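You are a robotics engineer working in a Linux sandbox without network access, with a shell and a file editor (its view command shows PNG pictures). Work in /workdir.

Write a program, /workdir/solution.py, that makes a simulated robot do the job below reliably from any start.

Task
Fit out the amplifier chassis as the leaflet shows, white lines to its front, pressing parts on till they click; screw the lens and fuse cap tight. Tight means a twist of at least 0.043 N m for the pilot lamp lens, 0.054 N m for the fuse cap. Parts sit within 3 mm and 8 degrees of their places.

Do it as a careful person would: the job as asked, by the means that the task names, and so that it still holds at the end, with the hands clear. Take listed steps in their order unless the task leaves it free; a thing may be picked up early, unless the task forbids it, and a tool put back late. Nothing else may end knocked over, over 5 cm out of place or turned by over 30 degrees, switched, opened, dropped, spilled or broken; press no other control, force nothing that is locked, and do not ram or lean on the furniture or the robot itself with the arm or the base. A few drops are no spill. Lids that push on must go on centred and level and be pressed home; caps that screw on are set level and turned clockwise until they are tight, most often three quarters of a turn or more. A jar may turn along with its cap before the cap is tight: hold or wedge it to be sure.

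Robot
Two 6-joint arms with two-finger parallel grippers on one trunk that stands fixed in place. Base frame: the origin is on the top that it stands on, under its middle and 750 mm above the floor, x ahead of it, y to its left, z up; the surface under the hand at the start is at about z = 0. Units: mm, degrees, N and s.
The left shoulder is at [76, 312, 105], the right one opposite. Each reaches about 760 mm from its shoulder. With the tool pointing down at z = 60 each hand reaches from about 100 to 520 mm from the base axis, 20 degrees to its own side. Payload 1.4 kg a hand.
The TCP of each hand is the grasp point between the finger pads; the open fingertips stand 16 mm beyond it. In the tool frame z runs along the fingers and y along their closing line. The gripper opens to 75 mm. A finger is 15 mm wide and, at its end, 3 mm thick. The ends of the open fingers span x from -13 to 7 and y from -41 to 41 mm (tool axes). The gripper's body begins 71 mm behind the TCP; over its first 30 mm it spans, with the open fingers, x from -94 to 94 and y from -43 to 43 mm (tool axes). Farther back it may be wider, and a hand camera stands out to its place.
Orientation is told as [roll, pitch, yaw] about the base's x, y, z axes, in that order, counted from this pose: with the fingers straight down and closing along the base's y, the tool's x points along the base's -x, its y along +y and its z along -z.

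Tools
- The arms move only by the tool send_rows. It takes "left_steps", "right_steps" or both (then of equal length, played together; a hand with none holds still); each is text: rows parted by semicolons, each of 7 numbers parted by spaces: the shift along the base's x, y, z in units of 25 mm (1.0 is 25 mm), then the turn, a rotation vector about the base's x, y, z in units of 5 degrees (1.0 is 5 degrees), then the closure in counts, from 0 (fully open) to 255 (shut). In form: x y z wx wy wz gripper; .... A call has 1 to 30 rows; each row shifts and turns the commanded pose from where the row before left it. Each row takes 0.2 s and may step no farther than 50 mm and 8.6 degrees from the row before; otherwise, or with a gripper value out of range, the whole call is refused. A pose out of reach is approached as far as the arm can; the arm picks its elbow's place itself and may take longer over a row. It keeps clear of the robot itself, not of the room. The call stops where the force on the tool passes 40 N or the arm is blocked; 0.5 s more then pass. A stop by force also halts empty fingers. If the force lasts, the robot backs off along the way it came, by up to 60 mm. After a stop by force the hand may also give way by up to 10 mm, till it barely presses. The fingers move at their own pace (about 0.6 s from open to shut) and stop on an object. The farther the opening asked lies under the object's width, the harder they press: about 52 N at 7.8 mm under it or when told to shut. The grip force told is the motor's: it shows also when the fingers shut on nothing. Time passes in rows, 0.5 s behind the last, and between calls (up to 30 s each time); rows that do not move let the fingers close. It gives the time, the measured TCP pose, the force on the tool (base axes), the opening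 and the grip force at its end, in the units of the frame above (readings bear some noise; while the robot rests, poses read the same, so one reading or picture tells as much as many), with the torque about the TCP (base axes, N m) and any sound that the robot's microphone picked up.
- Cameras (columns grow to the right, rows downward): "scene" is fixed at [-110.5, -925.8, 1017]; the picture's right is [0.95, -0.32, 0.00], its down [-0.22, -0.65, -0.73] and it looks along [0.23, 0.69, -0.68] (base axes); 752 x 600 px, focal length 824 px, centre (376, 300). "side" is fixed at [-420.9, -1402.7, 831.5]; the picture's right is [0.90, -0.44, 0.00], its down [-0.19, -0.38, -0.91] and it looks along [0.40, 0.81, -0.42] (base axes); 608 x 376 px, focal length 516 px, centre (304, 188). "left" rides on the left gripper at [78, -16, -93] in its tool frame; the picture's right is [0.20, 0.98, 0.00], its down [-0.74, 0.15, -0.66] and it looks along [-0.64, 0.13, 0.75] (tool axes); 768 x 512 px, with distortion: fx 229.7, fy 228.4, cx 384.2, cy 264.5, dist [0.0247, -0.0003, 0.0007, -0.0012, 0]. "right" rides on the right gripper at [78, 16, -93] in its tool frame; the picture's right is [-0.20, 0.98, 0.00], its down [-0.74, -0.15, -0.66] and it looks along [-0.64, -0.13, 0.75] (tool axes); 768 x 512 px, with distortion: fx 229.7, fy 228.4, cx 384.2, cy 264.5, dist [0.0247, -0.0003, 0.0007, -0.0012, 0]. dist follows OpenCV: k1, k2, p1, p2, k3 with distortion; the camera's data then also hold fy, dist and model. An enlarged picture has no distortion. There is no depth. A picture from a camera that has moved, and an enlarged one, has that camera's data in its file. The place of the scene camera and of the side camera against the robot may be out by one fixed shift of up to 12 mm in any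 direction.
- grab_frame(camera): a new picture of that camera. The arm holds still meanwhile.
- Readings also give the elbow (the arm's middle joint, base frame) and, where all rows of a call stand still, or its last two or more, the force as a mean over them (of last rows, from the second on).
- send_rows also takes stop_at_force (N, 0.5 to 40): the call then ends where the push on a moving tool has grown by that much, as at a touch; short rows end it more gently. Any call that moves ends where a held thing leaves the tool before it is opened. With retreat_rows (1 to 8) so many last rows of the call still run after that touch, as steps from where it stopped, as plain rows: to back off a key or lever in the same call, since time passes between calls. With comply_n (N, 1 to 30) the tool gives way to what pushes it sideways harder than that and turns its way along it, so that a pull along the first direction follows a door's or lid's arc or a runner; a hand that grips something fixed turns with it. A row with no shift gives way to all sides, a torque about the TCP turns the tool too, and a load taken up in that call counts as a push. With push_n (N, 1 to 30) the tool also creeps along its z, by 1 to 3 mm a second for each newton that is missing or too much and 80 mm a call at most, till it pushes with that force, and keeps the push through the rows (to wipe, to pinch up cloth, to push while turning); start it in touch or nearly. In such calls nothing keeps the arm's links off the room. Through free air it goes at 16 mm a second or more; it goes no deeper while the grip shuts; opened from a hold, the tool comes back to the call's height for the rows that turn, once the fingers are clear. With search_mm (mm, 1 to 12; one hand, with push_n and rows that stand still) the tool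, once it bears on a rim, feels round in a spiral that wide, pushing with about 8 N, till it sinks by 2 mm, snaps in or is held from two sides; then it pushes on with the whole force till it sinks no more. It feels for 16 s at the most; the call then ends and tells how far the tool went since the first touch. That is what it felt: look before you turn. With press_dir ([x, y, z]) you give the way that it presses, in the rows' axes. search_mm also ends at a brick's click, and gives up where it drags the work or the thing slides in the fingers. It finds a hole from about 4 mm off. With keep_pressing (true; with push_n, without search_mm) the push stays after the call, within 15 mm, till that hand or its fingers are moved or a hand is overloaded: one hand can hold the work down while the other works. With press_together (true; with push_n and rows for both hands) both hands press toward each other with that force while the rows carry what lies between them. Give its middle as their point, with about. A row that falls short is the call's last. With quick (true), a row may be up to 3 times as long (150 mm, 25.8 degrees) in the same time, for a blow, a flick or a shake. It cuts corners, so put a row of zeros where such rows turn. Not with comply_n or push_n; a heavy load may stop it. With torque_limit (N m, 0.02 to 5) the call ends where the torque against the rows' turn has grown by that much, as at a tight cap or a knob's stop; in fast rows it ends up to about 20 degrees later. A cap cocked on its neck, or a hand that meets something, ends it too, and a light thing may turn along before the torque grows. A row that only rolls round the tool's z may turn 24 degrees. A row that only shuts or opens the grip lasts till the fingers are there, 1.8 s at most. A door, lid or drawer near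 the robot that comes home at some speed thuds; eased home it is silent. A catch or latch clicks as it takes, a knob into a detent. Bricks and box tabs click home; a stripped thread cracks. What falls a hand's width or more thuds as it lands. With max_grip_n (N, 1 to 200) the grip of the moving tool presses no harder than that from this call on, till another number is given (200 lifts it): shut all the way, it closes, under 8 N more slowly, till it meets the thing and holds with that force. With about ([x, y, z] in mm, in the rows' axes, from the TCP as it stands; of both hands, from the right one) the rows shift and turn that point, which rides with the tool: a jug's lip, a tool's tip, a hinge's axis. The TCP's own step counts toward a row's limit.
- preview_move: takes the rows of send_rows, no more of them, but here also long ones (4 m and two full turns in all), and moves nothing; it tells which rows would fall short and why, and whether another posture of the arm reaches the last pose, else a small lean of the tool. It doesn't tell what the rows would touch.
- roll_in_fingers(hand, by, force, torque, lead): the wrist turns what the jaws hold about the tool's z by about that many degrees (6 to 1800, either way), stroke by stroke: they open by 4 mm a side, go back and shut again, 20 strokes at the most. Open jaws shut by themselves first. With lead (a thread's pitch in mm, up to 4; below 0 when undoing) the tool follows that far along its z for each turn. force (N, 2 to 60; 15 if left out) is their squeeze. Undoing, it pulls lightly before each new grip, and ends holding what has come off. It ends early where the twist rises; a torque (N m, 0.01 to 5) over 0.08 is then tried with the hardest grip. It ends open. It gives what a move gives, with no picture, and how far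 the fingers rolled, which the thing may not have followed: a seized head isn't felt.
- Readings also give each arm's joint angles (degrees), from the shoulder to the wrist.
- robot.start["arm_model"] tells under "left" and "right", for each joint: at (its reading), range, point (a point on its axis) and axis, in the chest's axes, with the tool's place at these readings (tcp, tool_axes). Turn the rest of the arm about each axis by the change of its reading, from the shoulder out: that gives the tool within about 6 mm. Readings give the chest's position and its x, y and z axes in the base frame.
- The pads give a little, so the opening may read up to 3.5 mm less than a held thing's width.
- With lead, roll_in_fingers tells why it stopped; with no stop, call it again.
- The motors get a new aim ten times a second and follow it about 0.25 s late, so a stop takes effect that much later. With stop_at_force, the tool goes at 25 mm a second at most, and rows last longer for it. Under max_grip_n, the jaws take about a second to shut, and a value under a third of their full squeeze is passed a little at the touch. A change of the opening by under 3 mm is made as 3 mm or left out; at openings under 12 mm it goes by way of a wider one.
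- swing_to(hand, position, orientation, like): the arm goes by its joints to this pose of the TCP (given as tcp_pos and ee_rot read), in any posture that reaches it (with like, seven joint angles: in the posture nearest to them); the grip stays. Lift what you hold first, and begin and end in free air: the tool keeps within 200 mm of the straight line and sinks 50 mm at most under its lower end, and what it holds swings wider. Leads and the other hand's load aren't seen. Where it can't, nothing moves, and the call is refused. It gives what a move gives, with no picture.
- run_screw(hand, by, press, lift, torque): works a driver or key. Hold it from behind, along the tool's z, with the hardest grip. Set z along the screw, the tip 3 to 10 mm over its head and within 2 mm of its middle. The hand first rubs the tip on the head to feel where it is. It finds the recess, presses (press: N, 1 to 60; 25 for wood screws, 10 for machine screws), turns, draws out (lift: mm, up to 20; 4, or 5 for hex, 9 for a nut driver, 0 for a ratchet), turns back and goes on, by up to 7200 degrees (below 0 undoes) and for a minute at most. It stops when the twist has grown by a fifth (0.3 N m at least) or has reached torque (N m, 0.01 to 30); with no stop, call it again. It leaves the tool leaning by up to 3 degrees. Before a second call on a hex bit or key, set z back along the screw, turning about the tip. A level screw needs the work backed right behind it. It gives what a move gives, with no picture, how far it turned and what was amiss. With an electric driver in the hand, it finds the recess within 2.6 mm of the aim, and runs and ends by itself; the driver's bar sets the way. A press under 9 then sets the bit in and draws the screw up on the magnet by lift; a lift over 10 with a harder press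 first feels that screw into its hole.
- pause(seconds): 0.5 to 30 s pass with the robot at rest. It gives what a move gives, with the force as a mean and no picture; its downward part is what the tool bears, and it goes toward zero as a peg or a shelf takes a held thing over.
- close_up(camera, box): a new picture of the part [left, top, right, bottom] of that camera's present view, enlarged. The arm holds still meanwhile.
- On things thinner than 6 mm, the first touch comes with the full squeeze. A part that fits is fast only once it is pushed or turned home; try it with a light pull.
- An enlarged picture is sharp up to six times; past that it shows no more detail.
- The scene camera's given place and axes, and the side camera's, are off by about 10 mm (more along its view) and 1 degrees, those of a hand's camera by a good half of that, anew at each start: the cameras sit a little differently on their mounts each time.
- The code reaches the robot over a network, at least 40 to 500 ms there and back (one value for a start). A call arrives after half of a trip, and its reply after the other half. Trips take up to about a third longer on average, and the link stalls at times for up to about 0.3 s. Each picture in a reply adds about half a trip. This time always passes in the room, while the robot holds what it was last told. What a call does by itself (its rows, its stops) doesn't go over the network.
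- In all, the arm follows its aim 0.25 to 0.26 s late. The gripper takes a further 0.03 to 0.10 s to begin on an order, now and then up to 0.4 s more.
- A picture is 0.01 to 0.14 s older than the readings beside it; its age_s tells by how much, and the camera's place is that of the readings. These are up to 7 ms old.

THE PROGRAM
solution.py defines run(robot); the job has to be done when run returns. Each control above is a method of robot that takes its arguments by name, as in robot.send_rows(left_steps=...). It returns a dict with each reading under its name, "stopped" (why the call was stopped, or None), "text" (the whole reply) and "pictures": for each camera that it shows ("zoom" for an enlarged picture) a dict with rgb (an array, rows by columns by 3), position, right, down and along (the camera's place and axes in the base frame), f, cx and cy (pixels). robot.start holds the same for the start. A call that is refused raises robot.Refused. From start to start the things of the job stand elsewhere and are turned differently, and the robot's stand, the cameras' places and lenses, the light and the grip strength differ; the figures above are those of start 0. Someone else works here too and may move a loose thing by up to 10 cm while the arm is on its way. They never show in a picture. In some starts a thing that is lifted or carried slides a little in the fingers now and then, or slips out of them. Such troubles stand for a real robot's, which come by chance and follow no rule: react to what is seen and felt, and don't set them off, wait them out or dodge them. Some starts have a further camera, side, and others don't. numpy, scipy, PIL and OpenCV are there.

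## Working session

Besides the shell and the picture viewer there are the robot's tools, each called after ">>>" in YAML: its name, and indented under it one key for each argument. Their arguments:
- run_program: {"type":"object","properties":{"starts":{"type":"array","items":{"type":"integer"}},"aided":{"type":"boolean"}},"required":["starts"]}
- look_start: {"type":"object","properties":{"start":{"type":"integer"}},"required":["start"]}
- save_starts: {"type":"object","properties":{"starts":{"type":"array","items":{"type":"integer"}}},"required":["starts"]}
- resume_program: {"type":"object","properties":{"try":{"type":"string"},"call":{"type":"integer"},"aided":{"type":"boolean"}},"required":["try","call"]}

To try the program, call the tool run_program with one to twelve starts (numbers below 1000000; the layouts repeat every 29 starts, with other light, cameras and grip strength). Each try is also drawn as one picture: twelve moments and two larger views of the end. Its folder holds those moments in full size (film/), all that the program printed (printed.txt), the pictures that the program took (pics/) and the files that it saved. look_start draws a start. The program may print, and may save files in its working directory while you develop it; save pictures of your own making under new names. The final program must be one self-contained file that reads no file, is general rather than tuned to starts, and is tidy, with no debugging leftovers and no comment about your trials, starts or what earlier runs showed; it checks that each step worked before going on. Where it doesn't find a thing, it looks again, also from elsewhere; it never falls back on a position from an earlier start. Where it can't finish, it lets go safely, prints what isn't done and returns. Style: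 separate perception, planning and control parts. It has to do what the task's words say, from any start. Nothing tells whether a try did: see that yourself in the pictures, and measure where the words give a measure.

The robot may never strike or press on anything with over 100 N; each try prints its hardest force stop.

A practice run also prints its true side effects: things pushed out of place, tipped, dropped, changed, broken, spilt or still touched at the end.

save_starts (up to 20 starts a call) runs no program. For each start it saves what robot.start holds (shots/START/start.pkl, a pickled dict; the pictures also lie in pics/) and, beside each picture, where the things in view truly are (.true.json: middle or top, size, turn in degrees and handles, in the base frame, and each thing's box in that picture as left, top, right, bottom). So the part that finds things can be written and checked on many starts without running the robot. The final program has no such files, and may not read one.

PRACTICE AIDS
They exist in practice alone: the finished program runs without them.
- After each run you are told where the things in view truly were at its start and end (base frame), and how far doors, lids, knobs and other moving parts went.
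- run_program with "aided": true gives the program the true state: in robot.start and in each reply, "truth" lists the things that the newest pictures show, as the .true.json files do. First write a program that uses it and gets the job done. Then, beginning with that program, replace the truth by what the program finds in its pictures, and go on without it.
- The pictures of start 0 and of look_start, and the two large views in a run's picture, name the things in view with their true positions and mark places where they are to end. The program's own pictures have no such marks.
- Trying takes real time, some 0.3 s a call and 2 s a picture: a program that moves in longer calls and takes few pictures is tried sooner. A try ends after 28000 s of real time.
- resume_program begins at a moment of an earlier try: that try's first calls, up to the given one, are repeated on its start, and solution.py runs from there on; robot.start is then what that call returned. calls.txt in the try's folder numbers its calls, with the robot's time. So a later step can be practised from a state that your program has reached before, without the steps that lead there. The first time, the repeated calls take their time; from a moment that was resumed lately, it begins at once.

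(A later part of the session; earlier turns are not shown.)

```bash
cd /workdir; cat src/i_cell.py; cat src/h_arm.py
```

```text
# ======================================================================================
# Control: both arms on the bench. Moves them clear of everything and looks for the parts.
# ======================================================================================

TIP_WINDOW = (256, 165, 512, 336)

# For each arm: where it looks to learn its errors (target, lean of the view, heading of the hand),
# where it then looks for parts, the area that this covers and the parts that are laid out there.
SIGHTS = {"left": [((0, 120, 59), (0, 0), None), ((-20, 280, 20), (0, 0), 70), ((0, 60, 59), (0, 0.3), -100),
                   ((-30, 180, 59), (0.2, 0), -80)],
          "right": [((-20, -170, 59), (0, 0), None), ((-30, -150, 59), (0, -0.2), 130), ((-30, -190, 40), (0, 0), -20)]}
LOOKS = {"left": [((-40, 290), (0, 0)), ((-40, 410), (0, 0)), ((0, 510), (0, -0.2)), ((60, 430), (0, 0)),
                  ((130, 460), (-0.2, -0.1)), ((130, 300), (-0.2, 0)), ((50, 290), (0, 0)), ((0, 360), (-0.5, 0))],
         "right": [((-105, -130), (-0.15, 0)), ((-80, -220), (0, 0)), ((-60, -310), (0, 0)), ((-60, -430), (0, 0)),
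                   ((50, -450), (0, 0)), ((50, -370), (0, 0)), ((50, -270), (0, 0))]}
AREAS = {"left": [(-125, 190, 205, 550)], "right": [(-135, 125, -520, -205), (-135, -90, -205, -60)]}
LAID_OUT = {"left": [POWER, RECTIFIER, CAPACITOR, PREAMP], "right": [SHIELD, LENS, CAP, BLACK_KNOB, RED_KNOB]}
LEANS = ((0, 0), (-0.6, 0), (0, 0.5), (0, -0.5))


class Cell:
    """The two arms with what is known of the bench."""

    def __init__(self, robot):
        self.arms = [Arm(robot, "left"), Arm(robot, "right")]
        self.edges, self.ground = bench_edges(), Ground()
        self.parts, self.leaflet = [], None
        self.unseen = {"left": [block(AREAS["left"][0], 88.0)], "right": [block(AREAS["right"][0], 65.0)]}
        self.last_seen = {kind: vec(*np.reshape(AREAS[side][0], (2, 2)).mean(1), 0) for side in AREAS for kind in LAID_OUT[side]}
        self.last_seen[FUSE], self.fuse = FUSE_STAND, Part(FUSE, pose(p=FUSE_STAND * (1, 1, 0) + MAT_TOP * EZ))

    def other(self, arm):
        return self.arms[1 - self.arms.index(arm)]

    def things(self, arm, without=None):
        """What stands on the bench round an arm."""
        solids = floors() + fixtures() + furniture() + [leaflet_solid(self.leaflet)] + arm.stand_solids()
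        return solids + [solid for part in self.parts if part is not without for solid in part.solids()]

    def clearance(self, arm, gap=0.0):
        room = Room(self.things(arm, arm.part) + self.unseen[arm.name] + self.other(arm).solids())
        return Clearance(arm.model, room, max(gap, arm.gap), arm.load)

    def get_clear(self, arm):
        """Draws the hand straight away from whatever is close to it."""
        arm.aim = arm.read
        arm.glide(way_clear(self.clearance(arm), arm.q), stride=6.0)

    def travel(self, arm, goal, gap=None):
        """Takes an arm to a posture by a clear path, with its fingers going to a gap on the way."""
        clearance = self.clearance(arm, gap or 0.0)
        for margin in (16.0, 10.0, 6.0):
            if clearance.of_arm(arm.q) < 2 or margin < 16:
                self.get_clear(arm)
            path = plan_path(clearance, arm.q, goal, margin)
            if path:
                arm.closure = arm.closure if gap is None else closure_for(gap)
                return arm.follow(path)
        raise Setback(f"the {arm.name} arm finds no clear path")

    def rest(self, arm):
        if np.abs(arm.q - arm.rest_posture).max() > 6:
            self.travel(arm, arm.rest_posture)

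    def aim(self, arm, target, distance, lean=(0, 0), heading_wanted=None):
        """Brings the camera over a target, leaning toward the arm's foot as far as it has to; False if it cannot."""
        clearance, blocked = self.clearance(arm, OPEN), 0
        home = unit((arm.foot - target) * (1, 1, 0))
        for farther in (1.0, 1.12, 1.3):
            for inward in (0.0, 0.15, 0.3, -0.15, 0.5, 0.75, -0.3, 1.0, 1.4):
                eye = target + farther * distance * unit(vec(*lean, 1) + inward * home)
                posture = viewpoint(clearance, arm.q, eye, target, heading_wanted=heading_wanted)
                if posture is not None and blocked < 2:
                    try:
                        self.travel(arm, posture, OPEN)
                        return True
                    except Setback:
                        blocked += 1
        return False

    def overview(self, arm):
        """A whole picture, placed by the bench's edges where it shows enough of them."""
        view = arm.picture()
        view.placed = locate_camera(arm.model, view.shot, view, self.edges, Room(self.things(arm)))
        return view

    def enlarged(self, arm, whole, target, zoom):
        half = vec(whole.width, whole.height) / (2 * zoom)
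        middle = np.clip(whole.project(target), half, (whole.width, whole.height) - half)
        return arm.picture([*(middle - half), *(middle + half)])

    def scan_of(self, arm, whole, view, target, without=None):
        """Makes an enlarged picture ready, placed like the whole one that was taken with it."""
        view.T = whole.T @ inv(whole.shot.lens) @ view.shot.lens
        view.tool = view.T @ inv(arm.model.lens(view.shot))
        balls = hand_balls(round(view.gap), arm.kinematics.sign_of_side)
        view.hand = np.column_stack([apply(view.tool, balls[:, :3]), balls[:, 3]])
        return Scan(view, Room(self.things(arm, without)), norm(view.eye - target))

    def look_at(self, arm, part):
        """A close picture of a part from where the arm is."""
        whole = self.overview(arm)
        if part is arm.part:
            part.T = arm.tool @ arm.held
        return self.scan_of(arm, whole, self.enlarged(arm, whole, part.middle, 2.5), part.middle, part)

    def look_again(self, arm, part):
        """Brings a resting part's pose up to date from where the arm is; False if it is not there."""
        return find_again(part, self.look_at(arm, part), self.ground, [other for other in self.parts if other is not part])

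    def look_in_hand(self, arm):
        """Brings the held part's pose up to date; gives whether it has slid."""
        scan = self.look_at(arm, arm.part)
        arm.part.T = scan.view.tool @ arm.held
        slid = find_in_hand(arm.part, scan.view.tool, scan)
        arm.held = inv(scan.view.tool) @ arm.part.T
        return slid

    def look_for_line(self, arm, part):
        """Looks at a standing part from one side after another till its white line shows; gives whether it has."""
        for turn in (0, 90, 180, 270, 45, 135, 225, 315):
            side = level(heading(part.T[:3, 0]) + turn)
            if not part.line_seen and self.aim(arm, part.middle, 190, 0.7 * side[:2]):
                self.look_again(arm, part)
        return part.line_seen

    def unfold(self):
        """Draws both hands in and up from where they start, before anything is known of the bench."""
        for arm in self.arms:
            arm.follow([arm.q, vec(arm.q[0], *arm.rest_posture[1:5], arm.q[5])])

    def find_bench(self, arm):
        side = arm.kinematics.sign_of_side
        for swing, shoulder, roll in ((-8, -20, 0), (-28, -15, -25), (-50, -3, -50), (10, -18, 10), (-35, -12, 20), (-58, 3, -30)):
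            if side > 0 or swing < -40:
                arm.follow([arm.q, vec(side * swing, shoulder, 82 - shoulder, 83, 0, side * roll)])
                if self.overview(arm).placed:
                    return
        raise Setback("the chassis was not found")

    def survey(self, arm):
        """Lets an arm learn its errors, and finds the parts at its end of the bench."""
        self.find_bench(arm)
        tips, wholes, pictures, calibrated = [], [], [], False
        sights = [(vec(*target), 215, lean, facing) for target, lean, facing in SIGHTS[arm.name]]
        looks = [(vec(*target, 15), 238, lean, None) for target, lean in LOOKS[arm.name]]
        for number, (target, *how) in enumerate(sights + looks):
            if not self.aim(arm, target, *how):
                continue
            whole = self.overview(arm)
            wholes += [whole] * whole.placed
            if self.leaflet is None and len(wholes) >= 3:
                self.leaflet = locate_leaflet(wholes)
            if number >= len(sights):
                pictures.append((whole, self.enlarged(arm, whole, target, 2.0), target))
            if not calibrated:
                tips = tips[-5:] + [arm.picture(TIP_WINDOW)]
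                calibrated = len(tips) == 6 and locate_fingertips(arm.model, tips, arm.gap)
        if not calibrated:
            raise Setback(f"the {arm.name} camera does not show its fingertips")
        for whole, _, _ in pictures:
            place_again(arm.model, whole, self.edges, Room(self.things(arm)))
        scans = [self.scan_of(arm, *picture) for picture in pictures]
        self.parts += find_parts({kind: kind.count for kind in LAID_OUT[arm.name]}, AREAS[arm.name], scans, self.ground)
        self.notice_fuse(scans)
        self.unseen[arm.name] = []
        self.rest(arm)

    def notice_fuse(self, scans):
        """The fuse is too thin to be told at once from other things, but its stand is where it is to be expected."""
        if self.missing()[FUSE] and is_in_stand(self.fuse) and find_in_place(self.fuse, scans):
            self.parts.append(self.fuse)

    def complete_survey(self, arm):
        """Looks from other sides for the parts that are still missing at an arm's end of the bench."""
        for kind in LAID_OUT[arm.name]:
            while self.missing()[kind] and self.search(kind, self.last_seen[kind], 190, LEANS[1:2]):
                pass
        if self.missing()[FUSE] and arm.name == "left":
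            self.search(FUSE, FUSE_STAND, 0, LEANS[1:])

    def missing(self):
        return {kind: kind.count - sum(part.kind is kind for part in self.parts) for kind in KINDS}

    def search(self, kind, near, within=np.inf, leans=((0, 0),)):
        """Looks for a missing part in ever wider circles round a place; gives whether it was found."""
        missing = self.missing()[kind]
        spots = [vec(x, y, 0) for x in (-170, -60, 40, 140) for y in range(-550, 551, 110)]
        spots = [near * (1, 1, 0)] + sorted(spots, key=lambda spot: norm((spot - near)[:2]))
        for lean in leans:
            for spot in spots:
                arm = min(self.arms, key=lambda arm: norm(arm.foot - spot))
                target = spot + (self.ground.under(spot) + 10) * EZ
                if norm((spot - near)[:2]) > within:
                    break
                self.rest(self.other(arm))
                if not self.aim(arm, target, 235, lean):
                    continue
                whole = self.overview(arm)
                scan = self.scan_of(arm, whole, self.enlarged(arm, whole, target, 2.0), target)
                for balls in [part.balls() for part in self.parts] + [fixture_balls()]:
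                    scan.cover(balls)
                self.notice_fuse([scan])
                self.parts += find_parts(self.missing(), [square(spot, 85)], [scan], self.ground, self.parts)
                if self.missing()[kind] < missing:
                    return True
        return False

    def look_round_for(self, part):
        """Forgets a part that is not where it was thought to be, and looks for it near there."""
        self.parts.remove(part)
        self.last_seen[part.kind] = part.middle
        self.search(part.kind, part.middle, 170)


# ======================================================================================
# Control: one arm. Its joints are soft, so it is told poses through its model, and presses
# by aiming beyond what it touches.
# ======================================================================================


class Setback(Exception):
    """A step did not go as it should."""


class GiveUp(Exception):
    """The job cannot go on."""


def closure_for(gap):
    return int(np.clip(round(255 * (1 - gap / OPEN)), 0, 255))


class Arm:
    BENCH_GUESS = vec(260.0, 120.0, 0.0)

    def __init__(self, robot, name):
        self.robot, self.name = robot, name
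        self.kinematics = Kinematics(robot.start["arm_model"][name], robot.start["chest position"])
        self.model = ArmModel(self.kinematics, self.BENCH_GUESS)
        self.rest_posture = vec(50.0 * self.kinematics.sign_of_side, -28.0, 108.0, 80.0, 0.0, 0.0)
        self.closure, self.play, self.q, self.clicked = 0, 0.0, None, False
        self.part, self.held, self.held_gap = None, None, 0.0
        self._note(robot.start)
        self.aim = self.read

    def _note(self, reply):
        self.reply = reply
        self.read = pose_from_reading(reply[f"{self.name}_tcp_pos"], reply[f"{self.name}_ee_rot"])
        q = self.kinematics.inverse(self.read)
        self._note_swing(self.kinematics.from_reading(reply[f"{self.name}_joint angles"]) if np.isnan(q).any() else q)
        self.gap = reply[f"{self.name}_finger_gap"]
        self.clicked |= bool(re.search(r"heard:.*(snap|click)", reply["text"]))
        if self.part:
            self.part.T = self.tool @ self.held

    def _note_swing(self, q):
        if self.q is not None:
            self.play = float(np.clip(self.play + (q[0] - self.q[0]) / 0.15, -1, 1))
        self.q = q

    @property
    def tool(self):
        """Where the tool truly is."""
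        return self.model.tool(self.q, self.play)

    @property
    def aimed(self):
        """Where the tool would truly be if it touched nothing."""
        q = self.kinematics.inverse(self.aim)
        return self.tool if np.isnan(q).any() else self.model.tool(q, self.play)

    @property
    def foot(self):
        return self.model.on_bench(self.kinematics.base * (1, 1, 0))

    @property
    def load(self):
        """The held part as balls in the tool frame."""
        return Part(self.part.kind, self.held).balls() if self.part else None

    def solids(self, q=None):
        """The arm as an obstacle for the other one, with the room that the robot keeps round it."""
        (shoulder, elbow, wrist, root), T = self.model.chain(self.q if q is None else q)
        return [post(shoulder + 60 * EZ, 85), rod(shoulder, elbow, 80), rod(elbow, wrist, 80), rod(wrist, root, 80),
                Solid(T @ pose(p=(5, 0, -110)), (140, 100, 90)), Solid(T @ pose(p=(-35, 0, -12)), (75, 80, 48))]

    def stand_solids(self):
        """The arm's own foot, and the mast that stands between the arms."""
        x, y, _ = self.foot
        mast = self.model.on_bench(vec(-20, 0, 0)) * (1, 1, 0)
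        return [block((x - 52, x + 52, y - 118, y + 118), 35.0), post(vec(x, y, 130), 58), post(mast + 700 * EZ, 86)]

    def reaches(self, T, margin=-2.0):
        return self.kinematics.margin(self.model.joints(T, self.play)) > margin

    def posture(self, T):
        if not self.reaches(T):
            raise Setback(f"a pose is out of the {self.name} arm's reach")
        return self.model.joints(T, self.play)

    def _row(self, A, B):
        step = np.concatenate([(B[:3, 3] - A[:3, 3]) / 25.0, rotvec(B[:3, :3] @ A[:3, :3].T) / 5.0])
        return " ".join(f"{v:.4f}" for v in step) + f" {self.closure}"

    def _send(self, aims, **options):
        """Steps through these aims, given as the motors read them; gives why it has not got there, if so."""
        for first in range(0, len(aims), 30):
            poses = [self.aim] + aims[first:first + 30]
            rows = "; ".join(self._row(A, B) for A, B in zip(poses, poses[1:]))
            try:
                self._note(self.robot.send_rows(**{f"{self.name}_steps": rows}, **options))
            except self.robot.Refused as refusal:
                raise Setback(f"a move was refused: {refusal}")
            stopped = self.reply["stopped"]
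            self.aim = self.read if stopped else poses[-1]
            if self.part and (stopped or self.gap < 0.5 * self.held_gap):
                self._note(self.robot.pause(seconds=0.5))
                if self.gap < 0.5 * self.held_gap:
                    raise Setback(f"the {self.part.kind.name} has left the fingers")
            if stopped or "out of reach" in self.reply["text"]:
                return stopped or "a pose is out of its reach"
        return None

    def _send_all(self, aims, **options):
        stopped = self._send(aims, **options)
        if stopped:
            raise Setback(f"the {self.name} arm was stopped: {stopped}")

    def follow(self, path, stride=42.0):
        """Goes through a path of postures in free air, slowing down at its corners."""
        aims, self.aim = [], self.read
        for a, b in zip(path, path[1:]):
            fine = [self.kinematics.forward(q) for q in np.linspace(a, b, 17)]
            gaps = np.array([pose_gap(A, B) for A, B in zip(fine, fine[1:])]).max(0) * 16
            count = math.ceil(max(gaps[0] / stride, gaps[1] / 8.2, 0.01))
            pace = np.concatenate([[0.35], np.ones(count - 1), [0.45, 0.2]])
            aims += [self.kinematics.forward(a + (b - a) * share) for share in np.cumsum(pace) / pace.sum()]
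            self._note_swing(b)
        self._send_all(aims)
        if pose_gap(self.read, self.aim)[0] > 22:
            raise Setback(f"the {self.name} arm is held up")

    def _pressing(self, q, force):
        """The joints to aim for, so that the held part's foot, stopped at a posture, presses straight down."""
        return np.clip(self.kinematics.pressing(q, self.held[:3, 3], force), self.kinematics.low + 1, self.kinematics.high - 1)

    def _aims(self, poses, stride, force=0.0):
        """The aims along straight lines through true poses, at most a stride apart."""
        aims = [self.aim]
        for q in map(self.posture, poses):
            A, B = aims[-1], self.kinematics.forward(self._pressing(q, force) if force else q)
            distance, angle = pose_gap(A, B)
            count = math.ceil(max(distance / stride, angle / 8.4, 0.01))
            aims += [blend(A, B, (i + 1) / count) for i in range(count)]
        return aims[1:]

    def glide(self, *poses, stride=8.0):
        self._send_all(self._aims(poses, stride))

    def rub(self, poses, force):
        """Draws the held part's foot over a surface with this force, and ends bearing on it a little harder."""
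        self._send_all(self._aims(poses, 9.0, force) + [self.kinematics.forward(self._pressing(self.posture(poses[-1]), 5.0))])

    def close_in(self, T, last=8.0):
        """Goes straight to a pose, and makes up for its lag before the last stretch; gives whether nothing held it up."""
        near = blend(T, self.tool, min(last / (pose_gap(T, self.tool)[0] + 1e-6), 0.6))
        for goal, within in ((near, 12.0), (T, 4.0)):
            self.aim = self.read
            self.glide(goal)
            if pose_gap(self.tool, goal)[0] > within:
                return False
        return True

    def twist(self, poses, torque):
        """Turns through true poses; gives whether this much torque has stopped it."""
        stopped = self._send(self._aims(poses, 12.0), torque_limit=torque)
        if stopped and "torque" not in stopped:
            raise Setback(f"the {self.name} arm was stopped: {stopped}")
        return bool(stopped)

    def settle(self, T, within=0.8, tries=3):
        """Corrects what the soft joints leave over; only for use in free air."""
        for _ in range(tries):
            if max(pose_gap(self.tool, T)) < within:
                break
            self.aim = self.read
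            self.glide(T, stride=6.0)

    def press(self, q, force):
        """Presses the held part's foot straight down on what has stopped it at a posture; False if it is cut short."""
        start = self.kinematics.inverse(self.aim)
        goal = self._pressing(q, force)
        count = math.ceil(np.abs(goal - start).max() / 0.8 + 0.01)
        return not self._send([self.kinematics.forward(step) for step in np.linspace(start, goal, count + 1)[1:]])

    def set_gap(self, gap, force=200):
        self.closure = closure_for(gap)
        self._send([self.aim], max_grip_n=force)

    def grip(self, part, force):
        """Closes the fingers on a part, which comes to lie midway between them."""
        self.set_gap(0, force)
        held = Part(part.kind, inv(self.tool) @ part.T)
        if abs(held.axis[1]) > 0.7:
            touch, R = held.middle, align(held.axis, held.axis * EY)
        else:
            touch, R = held.at((10 * EZ - held.at(0)) @ held.axis), align(held.axis, held.axis * (1, 0, 1))
        self.held = pose(R @ held.T[:3, :3], touch * (1, 0, 1) + R @ (held.at(0) - touch))
        self.part, self.held_gap = part, self.gap

    def release(self, gap, gently=False):
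        """Opens the fingers; gently, they first let the part come to rest between them."""
        self.part = None
        if gently:
            self.set_gap(self.gap + 4.5)
        self.set_gap(gap)

    def picture(self, box=None):
        """A picture from the hand's camera, or an enlarged part of it, with the lens's true pose."""
        if box is None:
            reply = self.robot.grab_frame(camera=self.name)
        else:
            reply = self.robot.close_up(camera=self.name, box=[int(round(b)) for b in box])
        view = View(reply["pictures"]["zoom" if box is not None else self.name])
        view.shot = Shot(self.q, self.play, inv(self.read) @ view.T)
        view.past_fingers = view.shot.lens[:3, :3].T @ vec(1.0, 0.0, 0.62)
        view.T, view.gap = self.model.camera(view.shot), self.gap
        return view
```

```bash
cd /workdir; cat src/e_find.py; cat src/a2_bench.py
```

```text
# ======================================================================================
# Perception: finding the parts, their exact poses and their white lines
# ======================================================================================


CONVINCING = 0.31  # the likeness that tells a part from whatever else is on the bench
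EXPECTED = 0.24  # the likeness that is enough at the one place where a part belongs


class Ground:
    """The height of what a part can rest on, all over the bench."""

    CORNER, SIZE = vec(-260, -640), (520, 1280)

    def __init__(self):
        x, y = np.meshgrid(*[corner + 0.5 + np.arange(size) for corner, size in zip(self.CORNER, self.SIZE)], indexing="ij")
        self.map = np.zeros(self.SIZE, np.float32)
        for solid in floors() + fixtures():
            dx, dy = np.abs(x - solid.T[0, 3]), np.abs(y - solid.T[1, 3])
            over = np.hypot(dx, dy) < solid.half[0] if solid.round else (dx < solid.half[0]) & (dy < solid.half[1])
            self.map[over] = np.maximum(self.map[over], solid.T[2, 3] + solid.half[2])
        self.furniture = Room(furniture())
        for holes, radius in ((BIG_HOLES, 12.5), (SMALL_HOLES, 8.5), ([FUSE_STAND], 6.0)):
            for hole in holes:
                self.map[np.hypot(x - hole[0], y - hole[1]) < radius] = MAT_TOP

    def under(self, points):
        cells = np.clip(points[..., :2] - self.CORNER, 0, np.subtract(self.SIZE, 1)).astype(int)
        return self.map[cells[..., 0], cells[..., 1]]

    def gap(self, kind, middles, axes):
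        """How far each pose of a part hangs over the ground; below zero it is sunk in."""
        down = unit(axes * axes[:, 2:] - EZ + 1e-4 * EX)
        points = hull_of(kind) @ np.stack([down, np.cross(axes, down), axes], 1) + middles[:, None]
        return (points[..., 2] - self.under(points)).min(1)


@functools.lru_cache(maxsize=None)
def hull_of(kind):
    """Points on a part's surface, counted from its middle."""
    rings = [(h, r) for h, r, _ in kind.outline if r > 0.55 * kind.radius or h == 0]
    if kind.glass:
        rings += [(h, kind.glass[2]) for h in np.linspace(*kind.glass[:2], 5)]
    rings += [((h0 + h1) / 2 + d, r0) for (h0, r0, _), (h1, r1, _) in zip(kind.outline, kind.outline[1:]) if h1 - h0 > 40 for d in (-15, 0, 15)]
    return np.array([r * level(a) + (h - kind.length / 2) * EZ for h, r in rings for a in (0, 60, -60, 180)])


def support_for(kind, middles, axes, scans, sharpness):
    """How much the pictures speak for each pose, per picture that shows it."""
    total, shown, _ = np.sum([scan.evidence(kind, middles, axes, sharpness) for scan in scans], 0)
    return total / (shown + 0.4)


def likeness(part, scans):
    """How much the pictures speak for a part, per millimetre of its edges; over CONVINCING it is there."""
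    total, _, length = np.sum([scan.evidence(part.kind, part.middle[None], part.axis[None], 1) for scan in scans], 0)
    return float(total[0] / (length[0] + 25))


def refine(part, scans, ground, shift, lean, sharpnesses, draws=120):
    """A resting part, moved by about this shift and lean (toward its x and y) to where it fits the pictures best."""
    kind, middle, R, lean = part.kind, part.middle, part.T[:3, :3], np.radians(lean) * np.ones(2)
    for sharpness in sharpnesses:
        def poses(changes):
            return middle + changes[:, :3], unit(R[:, 2] + changes[:, 3:] @ R[:, :2].T)

        def score(changes):
            middles, axes = poses(changes)
            gap = ground.gap(kind, middles, axes)
            return support_for(kind, middles, axes, scans, sharpness) - 0.25 * kind.length * np.log(1 + (gap / 2) ** 2)

        change, fit = best_guess(score, np.diag(vec(shift, shift, shift / 2, *lean)), 2 * draws, 4, draws)
        (middle,), (axis,) = poses(change[None])
        R, shift, lean = frame_on_axis(axis, R[:, 0]), shift * 0.4, lean * 0.4
    return placed(kind, middle, axis, R[:, 0], fit)


def settled(part, scans, ground, shift, lean, sharpnesses, draws=120):
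    """Like refine, but a part is taken to stand upright or to lie flat unless the pictures clearly deny it."""
    kind = part.kind
    free = refine(part, scans, ground, shift, lean, sharpnesses, draws)
    if abs(free.tilt - 90) < 12:
        true = placed(kind, free.middle, level(heading(free.axis)) - kind.droop * EZ, EZ)
        true = refine(true, scans, ground, shift / 2, (0, lean / 2), sharpnesses, draws // 2)
    elif abs(free.tilt - 90) > 65:
        axis = np.sign(free.axis[2]) * EZ
        true = placed(kind, free.middle + 0.3 * kind.length * axis[2] * (free.axis - axis), axis, free.T[:3, 0])
        true = refine(true, scans, ground, max(shift / 2, angle_between(axis, free.axis) / 8), 0, sharpnesses, draws // 2)
        if not kind.pins[0]:
            return true
    else:
        return free
    true.score *= 1.15
    return max(free, true, key=lambda p: p.score)


def rough_poses(kind, spots, ground):
    """Every way that a part may stand, lean or lie over these spots, as middles and axes."""
    axes = [EZ] + [level(a) for a in range(0, 360, 20 if kind.length > 30 else 30)]
    axes += [unit(level(a) + steep * EZ) for steep in (1, 2.6) for a in range(0, 360, 45) if kind.pins[0]]
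    axes = np.repeat(axes, len(spots), 0)
    middles = np.resize(spots, axes.shape)
    feet = middles - axes * kind.length * 0.4
    level_with = np.where(axes[:, 2] > 0.1, ground.under(feet), np.minimum(ground.under(middles), (ground.under(feet) + ground.under(2 * middles - feet)) / 2 + 5))
    middles[:, 2] = level_with + np.abs(axes[:, 2]) * kind.length / 2 + np.hypot(axes[:, 0], axes[:, 1]) * kind.radius * (1 - 0.6 * axes[:, 2])
    return middles, axes


def square(middle, half):
    return middle[0] - half, middle[0] + half, middle[1] - half, middle[1] + half


def candidates(kind, count, areas, scans, ground):
    """The most likely poses of a kind of part at so many places within areas, fitted to the pictures."""
    spots = np.array([(x, y, 10.0) for x0, x1, y0, y1 in areas for x in np.arange(x0, x1, 4.5) for y in np.arange(y0, y1, 4.5)])
    spots[:, 2] += ground.under(spots)
    spots = spots[ground.furniture.distances(spots).min(1) > 0]
    worth = np.array([scan.worth(spots) for scan in scans]) if len(spots) else np.zeros((len(scans), 0))
    middles, axes = [], []
    for i, scan in enumerate(scans):
        own = spots[(worth.argmax(0) == i) & (worth[i] > 0)]
        if len(own):
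            m, a = rough_poses(kind, own, ground)
            score = np.concatenate([scan.evidence(kind, m[k:k + 1500], a[k:k + 1500], 0)[0] for k in range(0, len(m), 1500)])
            best = np.argsort(-score)[:len(score) // 40 + 20]
            middles.append(m[best])
            axes.append(a[best])
    if not middles:
        return []
    middles, axes = np.concatenate(middles), np.concatenate(axes)
    score = support_for(kind, middles, axes, scans, 0)
    found = []
    for _ in range(count):
        if score.max() < 5:
            break
        near = np.linalg.norm(middles - middles[score.argmax()], axis=1) < 9 + 0.25 * kind.length
        local, tried = score * near, []
        while len(tried) < 4 and local.max() > 0.45 * score.max():
            k = local.argmax()
            tried.append(refine(placed(kind, middles[k], axes[k]), scans, ground, 3.5, 10 * (axes[k, 2] < 1), [0], 40))
            local[axes @ axes[k] > 0.75] = 0
        found += [settled(part, scans, ground, 1.6, 5, [1], 60) for part in sorted(tried, key=lambda p: -p.score)[:2]]
        score[near] = 0
    return found


def overlap(a, b):
    """How deep two parts are sunk into each other."""
    balls = a.balls()
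    return float((balls[:, 3] - Room(b.solids()).distances(balls[:, :3]).min(1)).max())


def find_parts(wanted, areas, scans, ground, known=()):
    """Up to the wanted number of each kind of part within areas, other than the known ones.

    The most convincing is taken first, and what it hides no longer speaks for any other."""
    options = [part for kind, count in wanted.items() if count for part in candidates(kind, count + 3, areas, scans, ground)]
    found = []
    while True:
        options = [part for part in options if sum(other.kind is part.kind for other in found) < wanted[part.kind]
                   and ground.furniture.distances(part.middle[None]).min() > 0.4 * part.kind.radius
                   and all(overlap(part, other) < 5 for other in found[-1:] or known)]
        merits = [likeness(part, scans) for part in options]
        merits = [part.score * min(merit, 0.8) * (merit > CONVINCING) for part, merit in zip(options, merits)]
        if max(merits, default=0) < 8:
            return found
        part = settled(options[np.argmax(merits)], scans, ground, 1.2, 3, (1, 2), 80)
        find_line(part, scans)
        found.append(part)
        for scan in scans:
            scan.cover(part.balls())


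def find_in_place(part, scans):
    """Whether the pictures show an upright part just where it is thought to be; looks for its white line there."""
    def score(shifts):
        return support_for(part.kind, part.middle + shifts, np.tile(EZ, (len(shifts), 1)), scans, 1)

    seen = Part(part.kind, shifted(part.T, best_guess(score, np.diag(vec(1.2, 1.2, 0.6)), 150, 3, 60)[0]))
    find_line(seen, scans)
    if seen.line_seen:
        part.T[:3, :3] = seen.T[:3, :3]
    return likeness(seen, scans) > EXPECTED


def is_in_stand(part):
    return part.kind is FUSE and not part.history and len(part.failures) < 3 and norm((part.middle - FUSE_STAND)[:2]) < 1


def find_again(part, scan, ground, others):
    """Brings a resting part's pose up to date from a close picture; False if it is not there."""
    kind = part.kind
    if is_in_stand(part) and find_in_place(part, [scan]):
        return True
    options = [settled(part, [scan], ground, 2.5, 4, (0, 1), 80)]
    if likeness(options[0], [scan]) < 0.6:
        options += candidates(kind, 1, [square(part.middle, 27.1)], [scan], ground)
    best = max(options, key=lambda option: option.score)
    if not kind.pins[0]:
        reverse = settled(placed(kind, best.middle, -best.axis), [scan], ground, 1.2, 2, (1,), 50)
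        best = reverse if reverse.score > best.score + (16 if best.tilt < 30 else 4) else best
    if likeness(best, [scan]) < CONVINCING or any(overlap(best, other) > 7 for other in others):
        return False
    best = settled(best, [scan], ground, 0.8, 2, (2,), 80)
    part.line_seen &= norm(best.middle - part.middle) < 4
    part.T = pose(frame_on_axis(best.axis, part.T[:3, 0]), best.T[:3, 3])
    find_line(part, [scan])
    return True


def find_in_hand(part, tool, scan):
    """Brings a held part's pose up to date from a picture; gives whether it has clearly slid."""
    kind, R = part.kind, tool[:3, :3]
    to_middle = (part.middle - apply(tool, 6 * EZ)) @ part.axis
    pivot, leans = part.middle - to_middle * part.axis, np.array([cross(R[:, 1], part.axis), R[:, 1]])

    def fit(spread, sharpnesses):
        def poses(changes):
            axes = unit(part.axis + np.radians(changes[:, 3:]) @ leans)
            return pivot + changes[:, :3] @ R.T + to_middle * axes, axes

        def score(changes):
            return scan.evidence(kind, *poses(changes), sharpness)[0] - 2 * np.sum((changes / spread) ** 2, 1)

        start = np.zeros(5)
        for step, sharpness in enumerate(sharpnesses):
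            start = start + best_guess(lambda c: score(start + c), np.diag(spread) * 0.5 ** step, 300, 4, 100)[0]
        (middle,), (axis,) = poses(start[None])
        return placed(kind, middle, axis, part.T[:3, 0], float(score(start[None])[0]))

    swing = 1.0 if kind.length > 35 else 0.1  # a picture does not tell how a short part leans
    kept = fit(vec(1.2, 1.8, 0.9, 1.6 * swing, 0.6 * swing), (1, 2))
    moved = fit(vec(5, 1.8, 7, 3.5 * swing, 0.6 * swing), (0, 1, 2))
    slid = (moved.score - kept.score) * max(likeness(moved, [scan]), 0) > 0.33 * max(kept.score, 40)
    part.T = (moved if slid else kept).T
    find_line(part, [scan])
    return slid


def line_evidence(part, scan, angles, shifts):
    """For the white line at each angle round a part (rows) and shifted aside (columns):
    how strongly it shows there, and how well that place is seen."""
    R = part.T[:3, :3]
    out = np.array([R @ level(a) for a in angles])[:, None, None, None]
    aside = np.cross(part.axis, out)
    total = weight = 0.0
    for (h0, r0), (h1, r1), inner, outer, contrast in part.kind.line:
        heights, radii = (np.linspace(a, b, 7)[:, None, None] for a, b in ((h0, h1), (r0, r1)))
        across = vec(-outer, -inner, inner, outer)[:, None] + shifts[:, None, None, None] * (h0 == h1)
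        on_side = float(h0 != h1)
        points = part.T[:3, 3] + heights * part.axis + (radii - on_side * across ** 2 / (2 * r1)) * out + across * aside
        normals = unit(out + across / r1 * aside) if on_side else part.axis
        white, seen = scan.whiteness(points)
        facing = np.sum(unit(scan.view.eye - points) * normals, -1)
        sight = (seen * np.clip((facing - 0.12) * 4, 0, 1)).min(-1) * min(1.0, contrast) ** 0.5
        ridge = 2 * np.tanh(np.maximum((white[..., 1:3].mean(-1) - white[..., ::3].max(-1)) / contrast, -0.3) / 2)
        total, weight = total + np.mean(ridge * sight, -1), weight + sight.mean(-1)
    return total, weight


def find_line(part, scans):
    """Turns a part's x to its white line if the pictures show it, else to the side that they show least."""
    if not part.kind.line:
        return
    angles, shifts = np.arange(0, 360, 1.5), np.linspace(-2.2, 2.2, 23)
    total, weight = np.sum([line_evidence(part, scan, angles, shifts) for scan in scans], 0)
    strength = ndimage.gaussian_filter1d(total / (weight + 0.15), 1.5, axis=0, mode="wrap") - 0.025 * shifts ** 2
    sight = weight[:, len(shifts) // 2]
    if strength.max() > 0.36:
        part.T, part.line_seen = part.T @ pose(rot(EZ * angles[strength.max(1).argmax()])), True
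    elif sight[0] > 0.5 or not part.line_seen:
        likely = ndimage.gaussian_filter1d(np.exp(-6 * sight) * (2 + np.cos(np.radians(angles))), 20, mode="wrap")
        part.T, part.line_seen = part.T @ pose(rot(EZ * angles[likely.argmax()])), False


# ======================================================================================
# The workplace. All places are in the bench frame: its origin is on the table under the
# middle of the chassis, x points to the chassis's back, y to its left and z up. Where the
# bench stands against the robot is found anew at each start.
# ======================================================================================

MAT_TOP, CHASSIS_TOP = 9.0, 59.0
MAT = (-125.0, 92.0, -456.0, 456.0)
CHASSIS = (-85.0, 85.0, -200.0, 200.0)
STRIP = (-83.4, -37.6, -197.0, 197.0)
BIG_RACK, BIG_RACK_TOP = (52.0, 92.0, 228.0, 449.0), 24.6
SMALL_RACK, SMALL_RACK_TOP = (-4.8, 27.2, 232.0, 372.0), 21.2
BIG_HOLES = [vec(72.1, 251.0 + 58.0 * i, BIG_RACK_TOP) for i in range(4)]
SMALL_HOLES = [vec(11.2, 252.0 + 50.0 * i, SMALL_RACK_TOP) for i in range(3)]
FUSE_STAND = vec(-42.0, 247.0, 21.0)
OCTAL_SOCKETS = [vec(51, 140, 73), vec(51, 78, 73), vec(51, 16, 73), vec(-5, -4, 73)]
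NOVAL_SOCKETS = [vec(-3, 165, 67.2), vec(-3, 113, 67.2), vec(-3, 61, 67.2)]
SHAFTS = [vec(-59, 165 - 48 * i, 72) for i in range(5)]
PILOT_STUD = vec(-59, -95, 68)
FUSE_HOLDER = vec(-59, -160, 79)
LEAFLET_GUESS = vec(150, 20, 0)
LEAFLET_PICTURES = [[(-57.5, 22), (-57.5, 80), (-194.5, 80), (-194.5, 22)], [(87.5, 46), (71, 80), (-38, 57), (-22, 19)],
                    [(196.5, 40), (183.5, 67), (105.5, 50), (116.5, 22)]]


class Solid:
    """A box or, if round, a cylinder along its z; T is the pose of its middle."""

    def __init__(self, T, half, round=False, material="other"):
        self.T, self.half, self.round, self.material = T, vec(*half), round, material


def block(outline, top, bottom=-50.0, material="other"):
    x0, x1, y0, y1 = outline
    middle = ((x0 + x1) / 2, (y0 + y1) / 2, (top + bottom) / 2)
    return Solid(pose(p=middle), ((x1 - x0) / 2, (y1 - y0) / 2, (top - bottom) / 2), False, material)


def rod(a, b, radius):
    return Solid(pose(frame_on_axis(b - a), (a + b) / 2), (radius, radius, norm(b - a) / 2), True)


def post(top, radius):
    return rod(top * (1, 1, 0), top, radius)


def floors():
    """The table, and the board with the mat on it."""
    return [block((-900, 900, -1200, 1200), 0.0, material="table"), block(MAT, MAT_TOP, material="mat"),
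            block(np.add(MAT, (-3, 3, -3, 3)), MAT_TOP - 1.5, material="wood")]


def fixtures():
    solids = [block(CHASSIS, CHASSIS_TOP, material="steel"), block(STRIP, CHASSIS_TOP + 0.3, material="strip"),
              block(BIG_RACK, BIG_RACK_TOP, material="wood"), block(SMALL_RACK, SMALL_RACK_TOP, material="wood"),
              block(FUSE_STAND[[0, 0, 1, 1]] + (-12, 12, -12, 12), FUSE_STAND[2], material="wood"),
              block((14, 72, -100, -40), 110.0), block((5, 80, -192, -110), 128.0),
              post(PILOT_STUD, 6.0), post(FUSE_HOLDER, 6.7)]
    solids += [post(p, 16.3) for p in OCTAL_SOCKETS] + [post(p, 10.6) for p in NOVAL_SOCKETS]
    return solids + [post(p, 3.2) for p in SHAFTS]


def fixture_balls():
    """Balls (x, y, z, radius) that cover the round fixtures, which could be taken for parts."""
    posts = [solid for solid in fixtures() if solid.round]
    return np.array([(*s.T[:2, 3], z, s.half[0] + 1) for s in posts for z in np.linspace(CHASSIS_TOP + 3, 2 * s.half[2], 3)])


def leaflet_pose(x, y, turn):
    """The leaflet leans back behind the chassis; its origin is the middle of its lower edge."""
    return pose(rot(EZ * turn) @ rot(EY * 20), (x, y, 0))


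def leaflet_solid(T=None):
    """The room that the leaflet takes up at a pose or, as long as that is not known, anywhere that it may stand."""
    if T is None:
        return Solid(leaflet_pose(105, 20, 0) @ pose(p=(70, 0, 150)), (70, 240, 170))
    return Solid(T @ pose(p=(30, 0, 150)), (37, 217, 167))


def furniture():
    return [block((141, 190, 395, 475), 40.0, 33.0), block((186, 330, 374, 491), 90.0),  # label printer, its tray
            block((205, 330, 268, 348), 120.0),  # stapler
            block((56, 122, 529, 720), 28.0), block((118, 330, 529, 720), 52.0), block((66, 106, 540, 720), 33.0),  # scale
            block((-74, 40, 544, 700), 80.0),  # carton
            block((100, 215, -402, -227), 42.0), block((215, 330, -402, -227), 70.0),  # calculator
            block((118, 330, -700, -445), 32.0),  # tray
            block((330, 500, -900, 900), 900.0)]  # wall


class Room:
    """A set of solids that tells distances and lines of sight."""

    def __init__(self, solids):
        self.solids = list(solids)
        self.into = np.array([inv(s.T) for s in self.solids])
        self.R = self.into[:, :3, :3].transpose(2, 1, 0).reshape(3, -1)
        self.p = self.into[:, :3, 3].T
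        self.half = np.array([s.half for s in self.solids]).T
        self.round = np.array([s.round for s in self.solids])

    def _local(self, points):
        return (points @ self.R).reshape(len(points), 3, -1) + self.p

    @staticmethod
    def _distance(local, half, round):
        """Signed distances of points, given in their solids' own axes along the second dimension."""
        c = np.abs(local)
        x = np.where(round, np.hypot(c[:, 0], c[:, 1]), c[:, 0]) - half[0]
        y = np.where(round, x, c[:, 1] - half[1])
        z = c[:, 2] - half[2]
        outside = np.maximum(x, 0) ** 2 + np.maximum(y, 0) ** 2 * ~round + np.maximum(z, 0) ** 2
        return np.sqrt(outside) + np.minimum(np.maximum(np.maximum(x, y), z), 0)

    def distances(self, points):
        """The signed distance of each point (rows) from each solid (columns)."""
        return self._distance(self._local(points), self.half, self.round)

    def least_distance(self, poses, groups, enough):
        """For each pose of a body made of groups of balls, its distance from the room, if less than enough."""
        middles = groups[..., :3].mean(1)
        sizes = (np.linalg.norm(groups[..., :3] - middles[:, None], axis=-1) + groups[..., 3]).max(1)
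        least = np.full(len(poses), float(enough))
        for first in range(0, len(poses), 200):
            T = poses[first:first + 200]
            rough = self.distances((middles @ T[:, :3, :3].transpose(0, 2, 1) + T[:, None, :3, 3]).reshape(-1, 3))
            n, group, solid = np.nonzero(rough.reshape(len(T), len(groups), -1) < sizes[:, None] + enough)
            into = self.into[solid] @ T[n]
            local = into[:, :3, :3] @ groups[group, :, :3].transpose(0, 2, 1) + into[:, :3, 3:]
            fine = self._distance(local, self.half[:, solid, None], self.round[solid, None]) - groups[group, :, 3]
            np.minimum.at(least, first + n, fine.min(1))
        return least

    def _entries(self, starts, ways, shrink):
        """Where along each way (rows) it enters each solid (columns), taken as a box; infinite if it does not."""
        a = self._local(starts).astype(np.float32)
        d = (ways @ self.R).reshape(len(ways), 3, -1).astype(np.float32) + 1e-9
        half = np.maximum(self.half - shrink, 0.1).astype(np.float32)
        half[:2] *= np.where(self.round, 0.9, 1.0)
        t0, t1 = (-half - a) / d, (half - a) / d
        enter, leave = np.minimum(t0, t1).max(1), np.maximum(t0, t1).min(1)
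        return np.where((enter < leave) & (leave > 0), enter, np.inf)

    def hides(self, eye, points):
        """Whether a solid stands between the eye and each point."""
        return self._entries(points, eye - points, 1.0).min(1) < 1

    def cast(self, start, ways):
        """Which solid each ray from a point meets first, and how far along its way."""
        entries = np.concatenate([self._entries(start[None], ways[i:i + 2000], 0.0) for i in range(0, len(ways), 2000)])
        return entries.argmin(1), entries.min(1)
```

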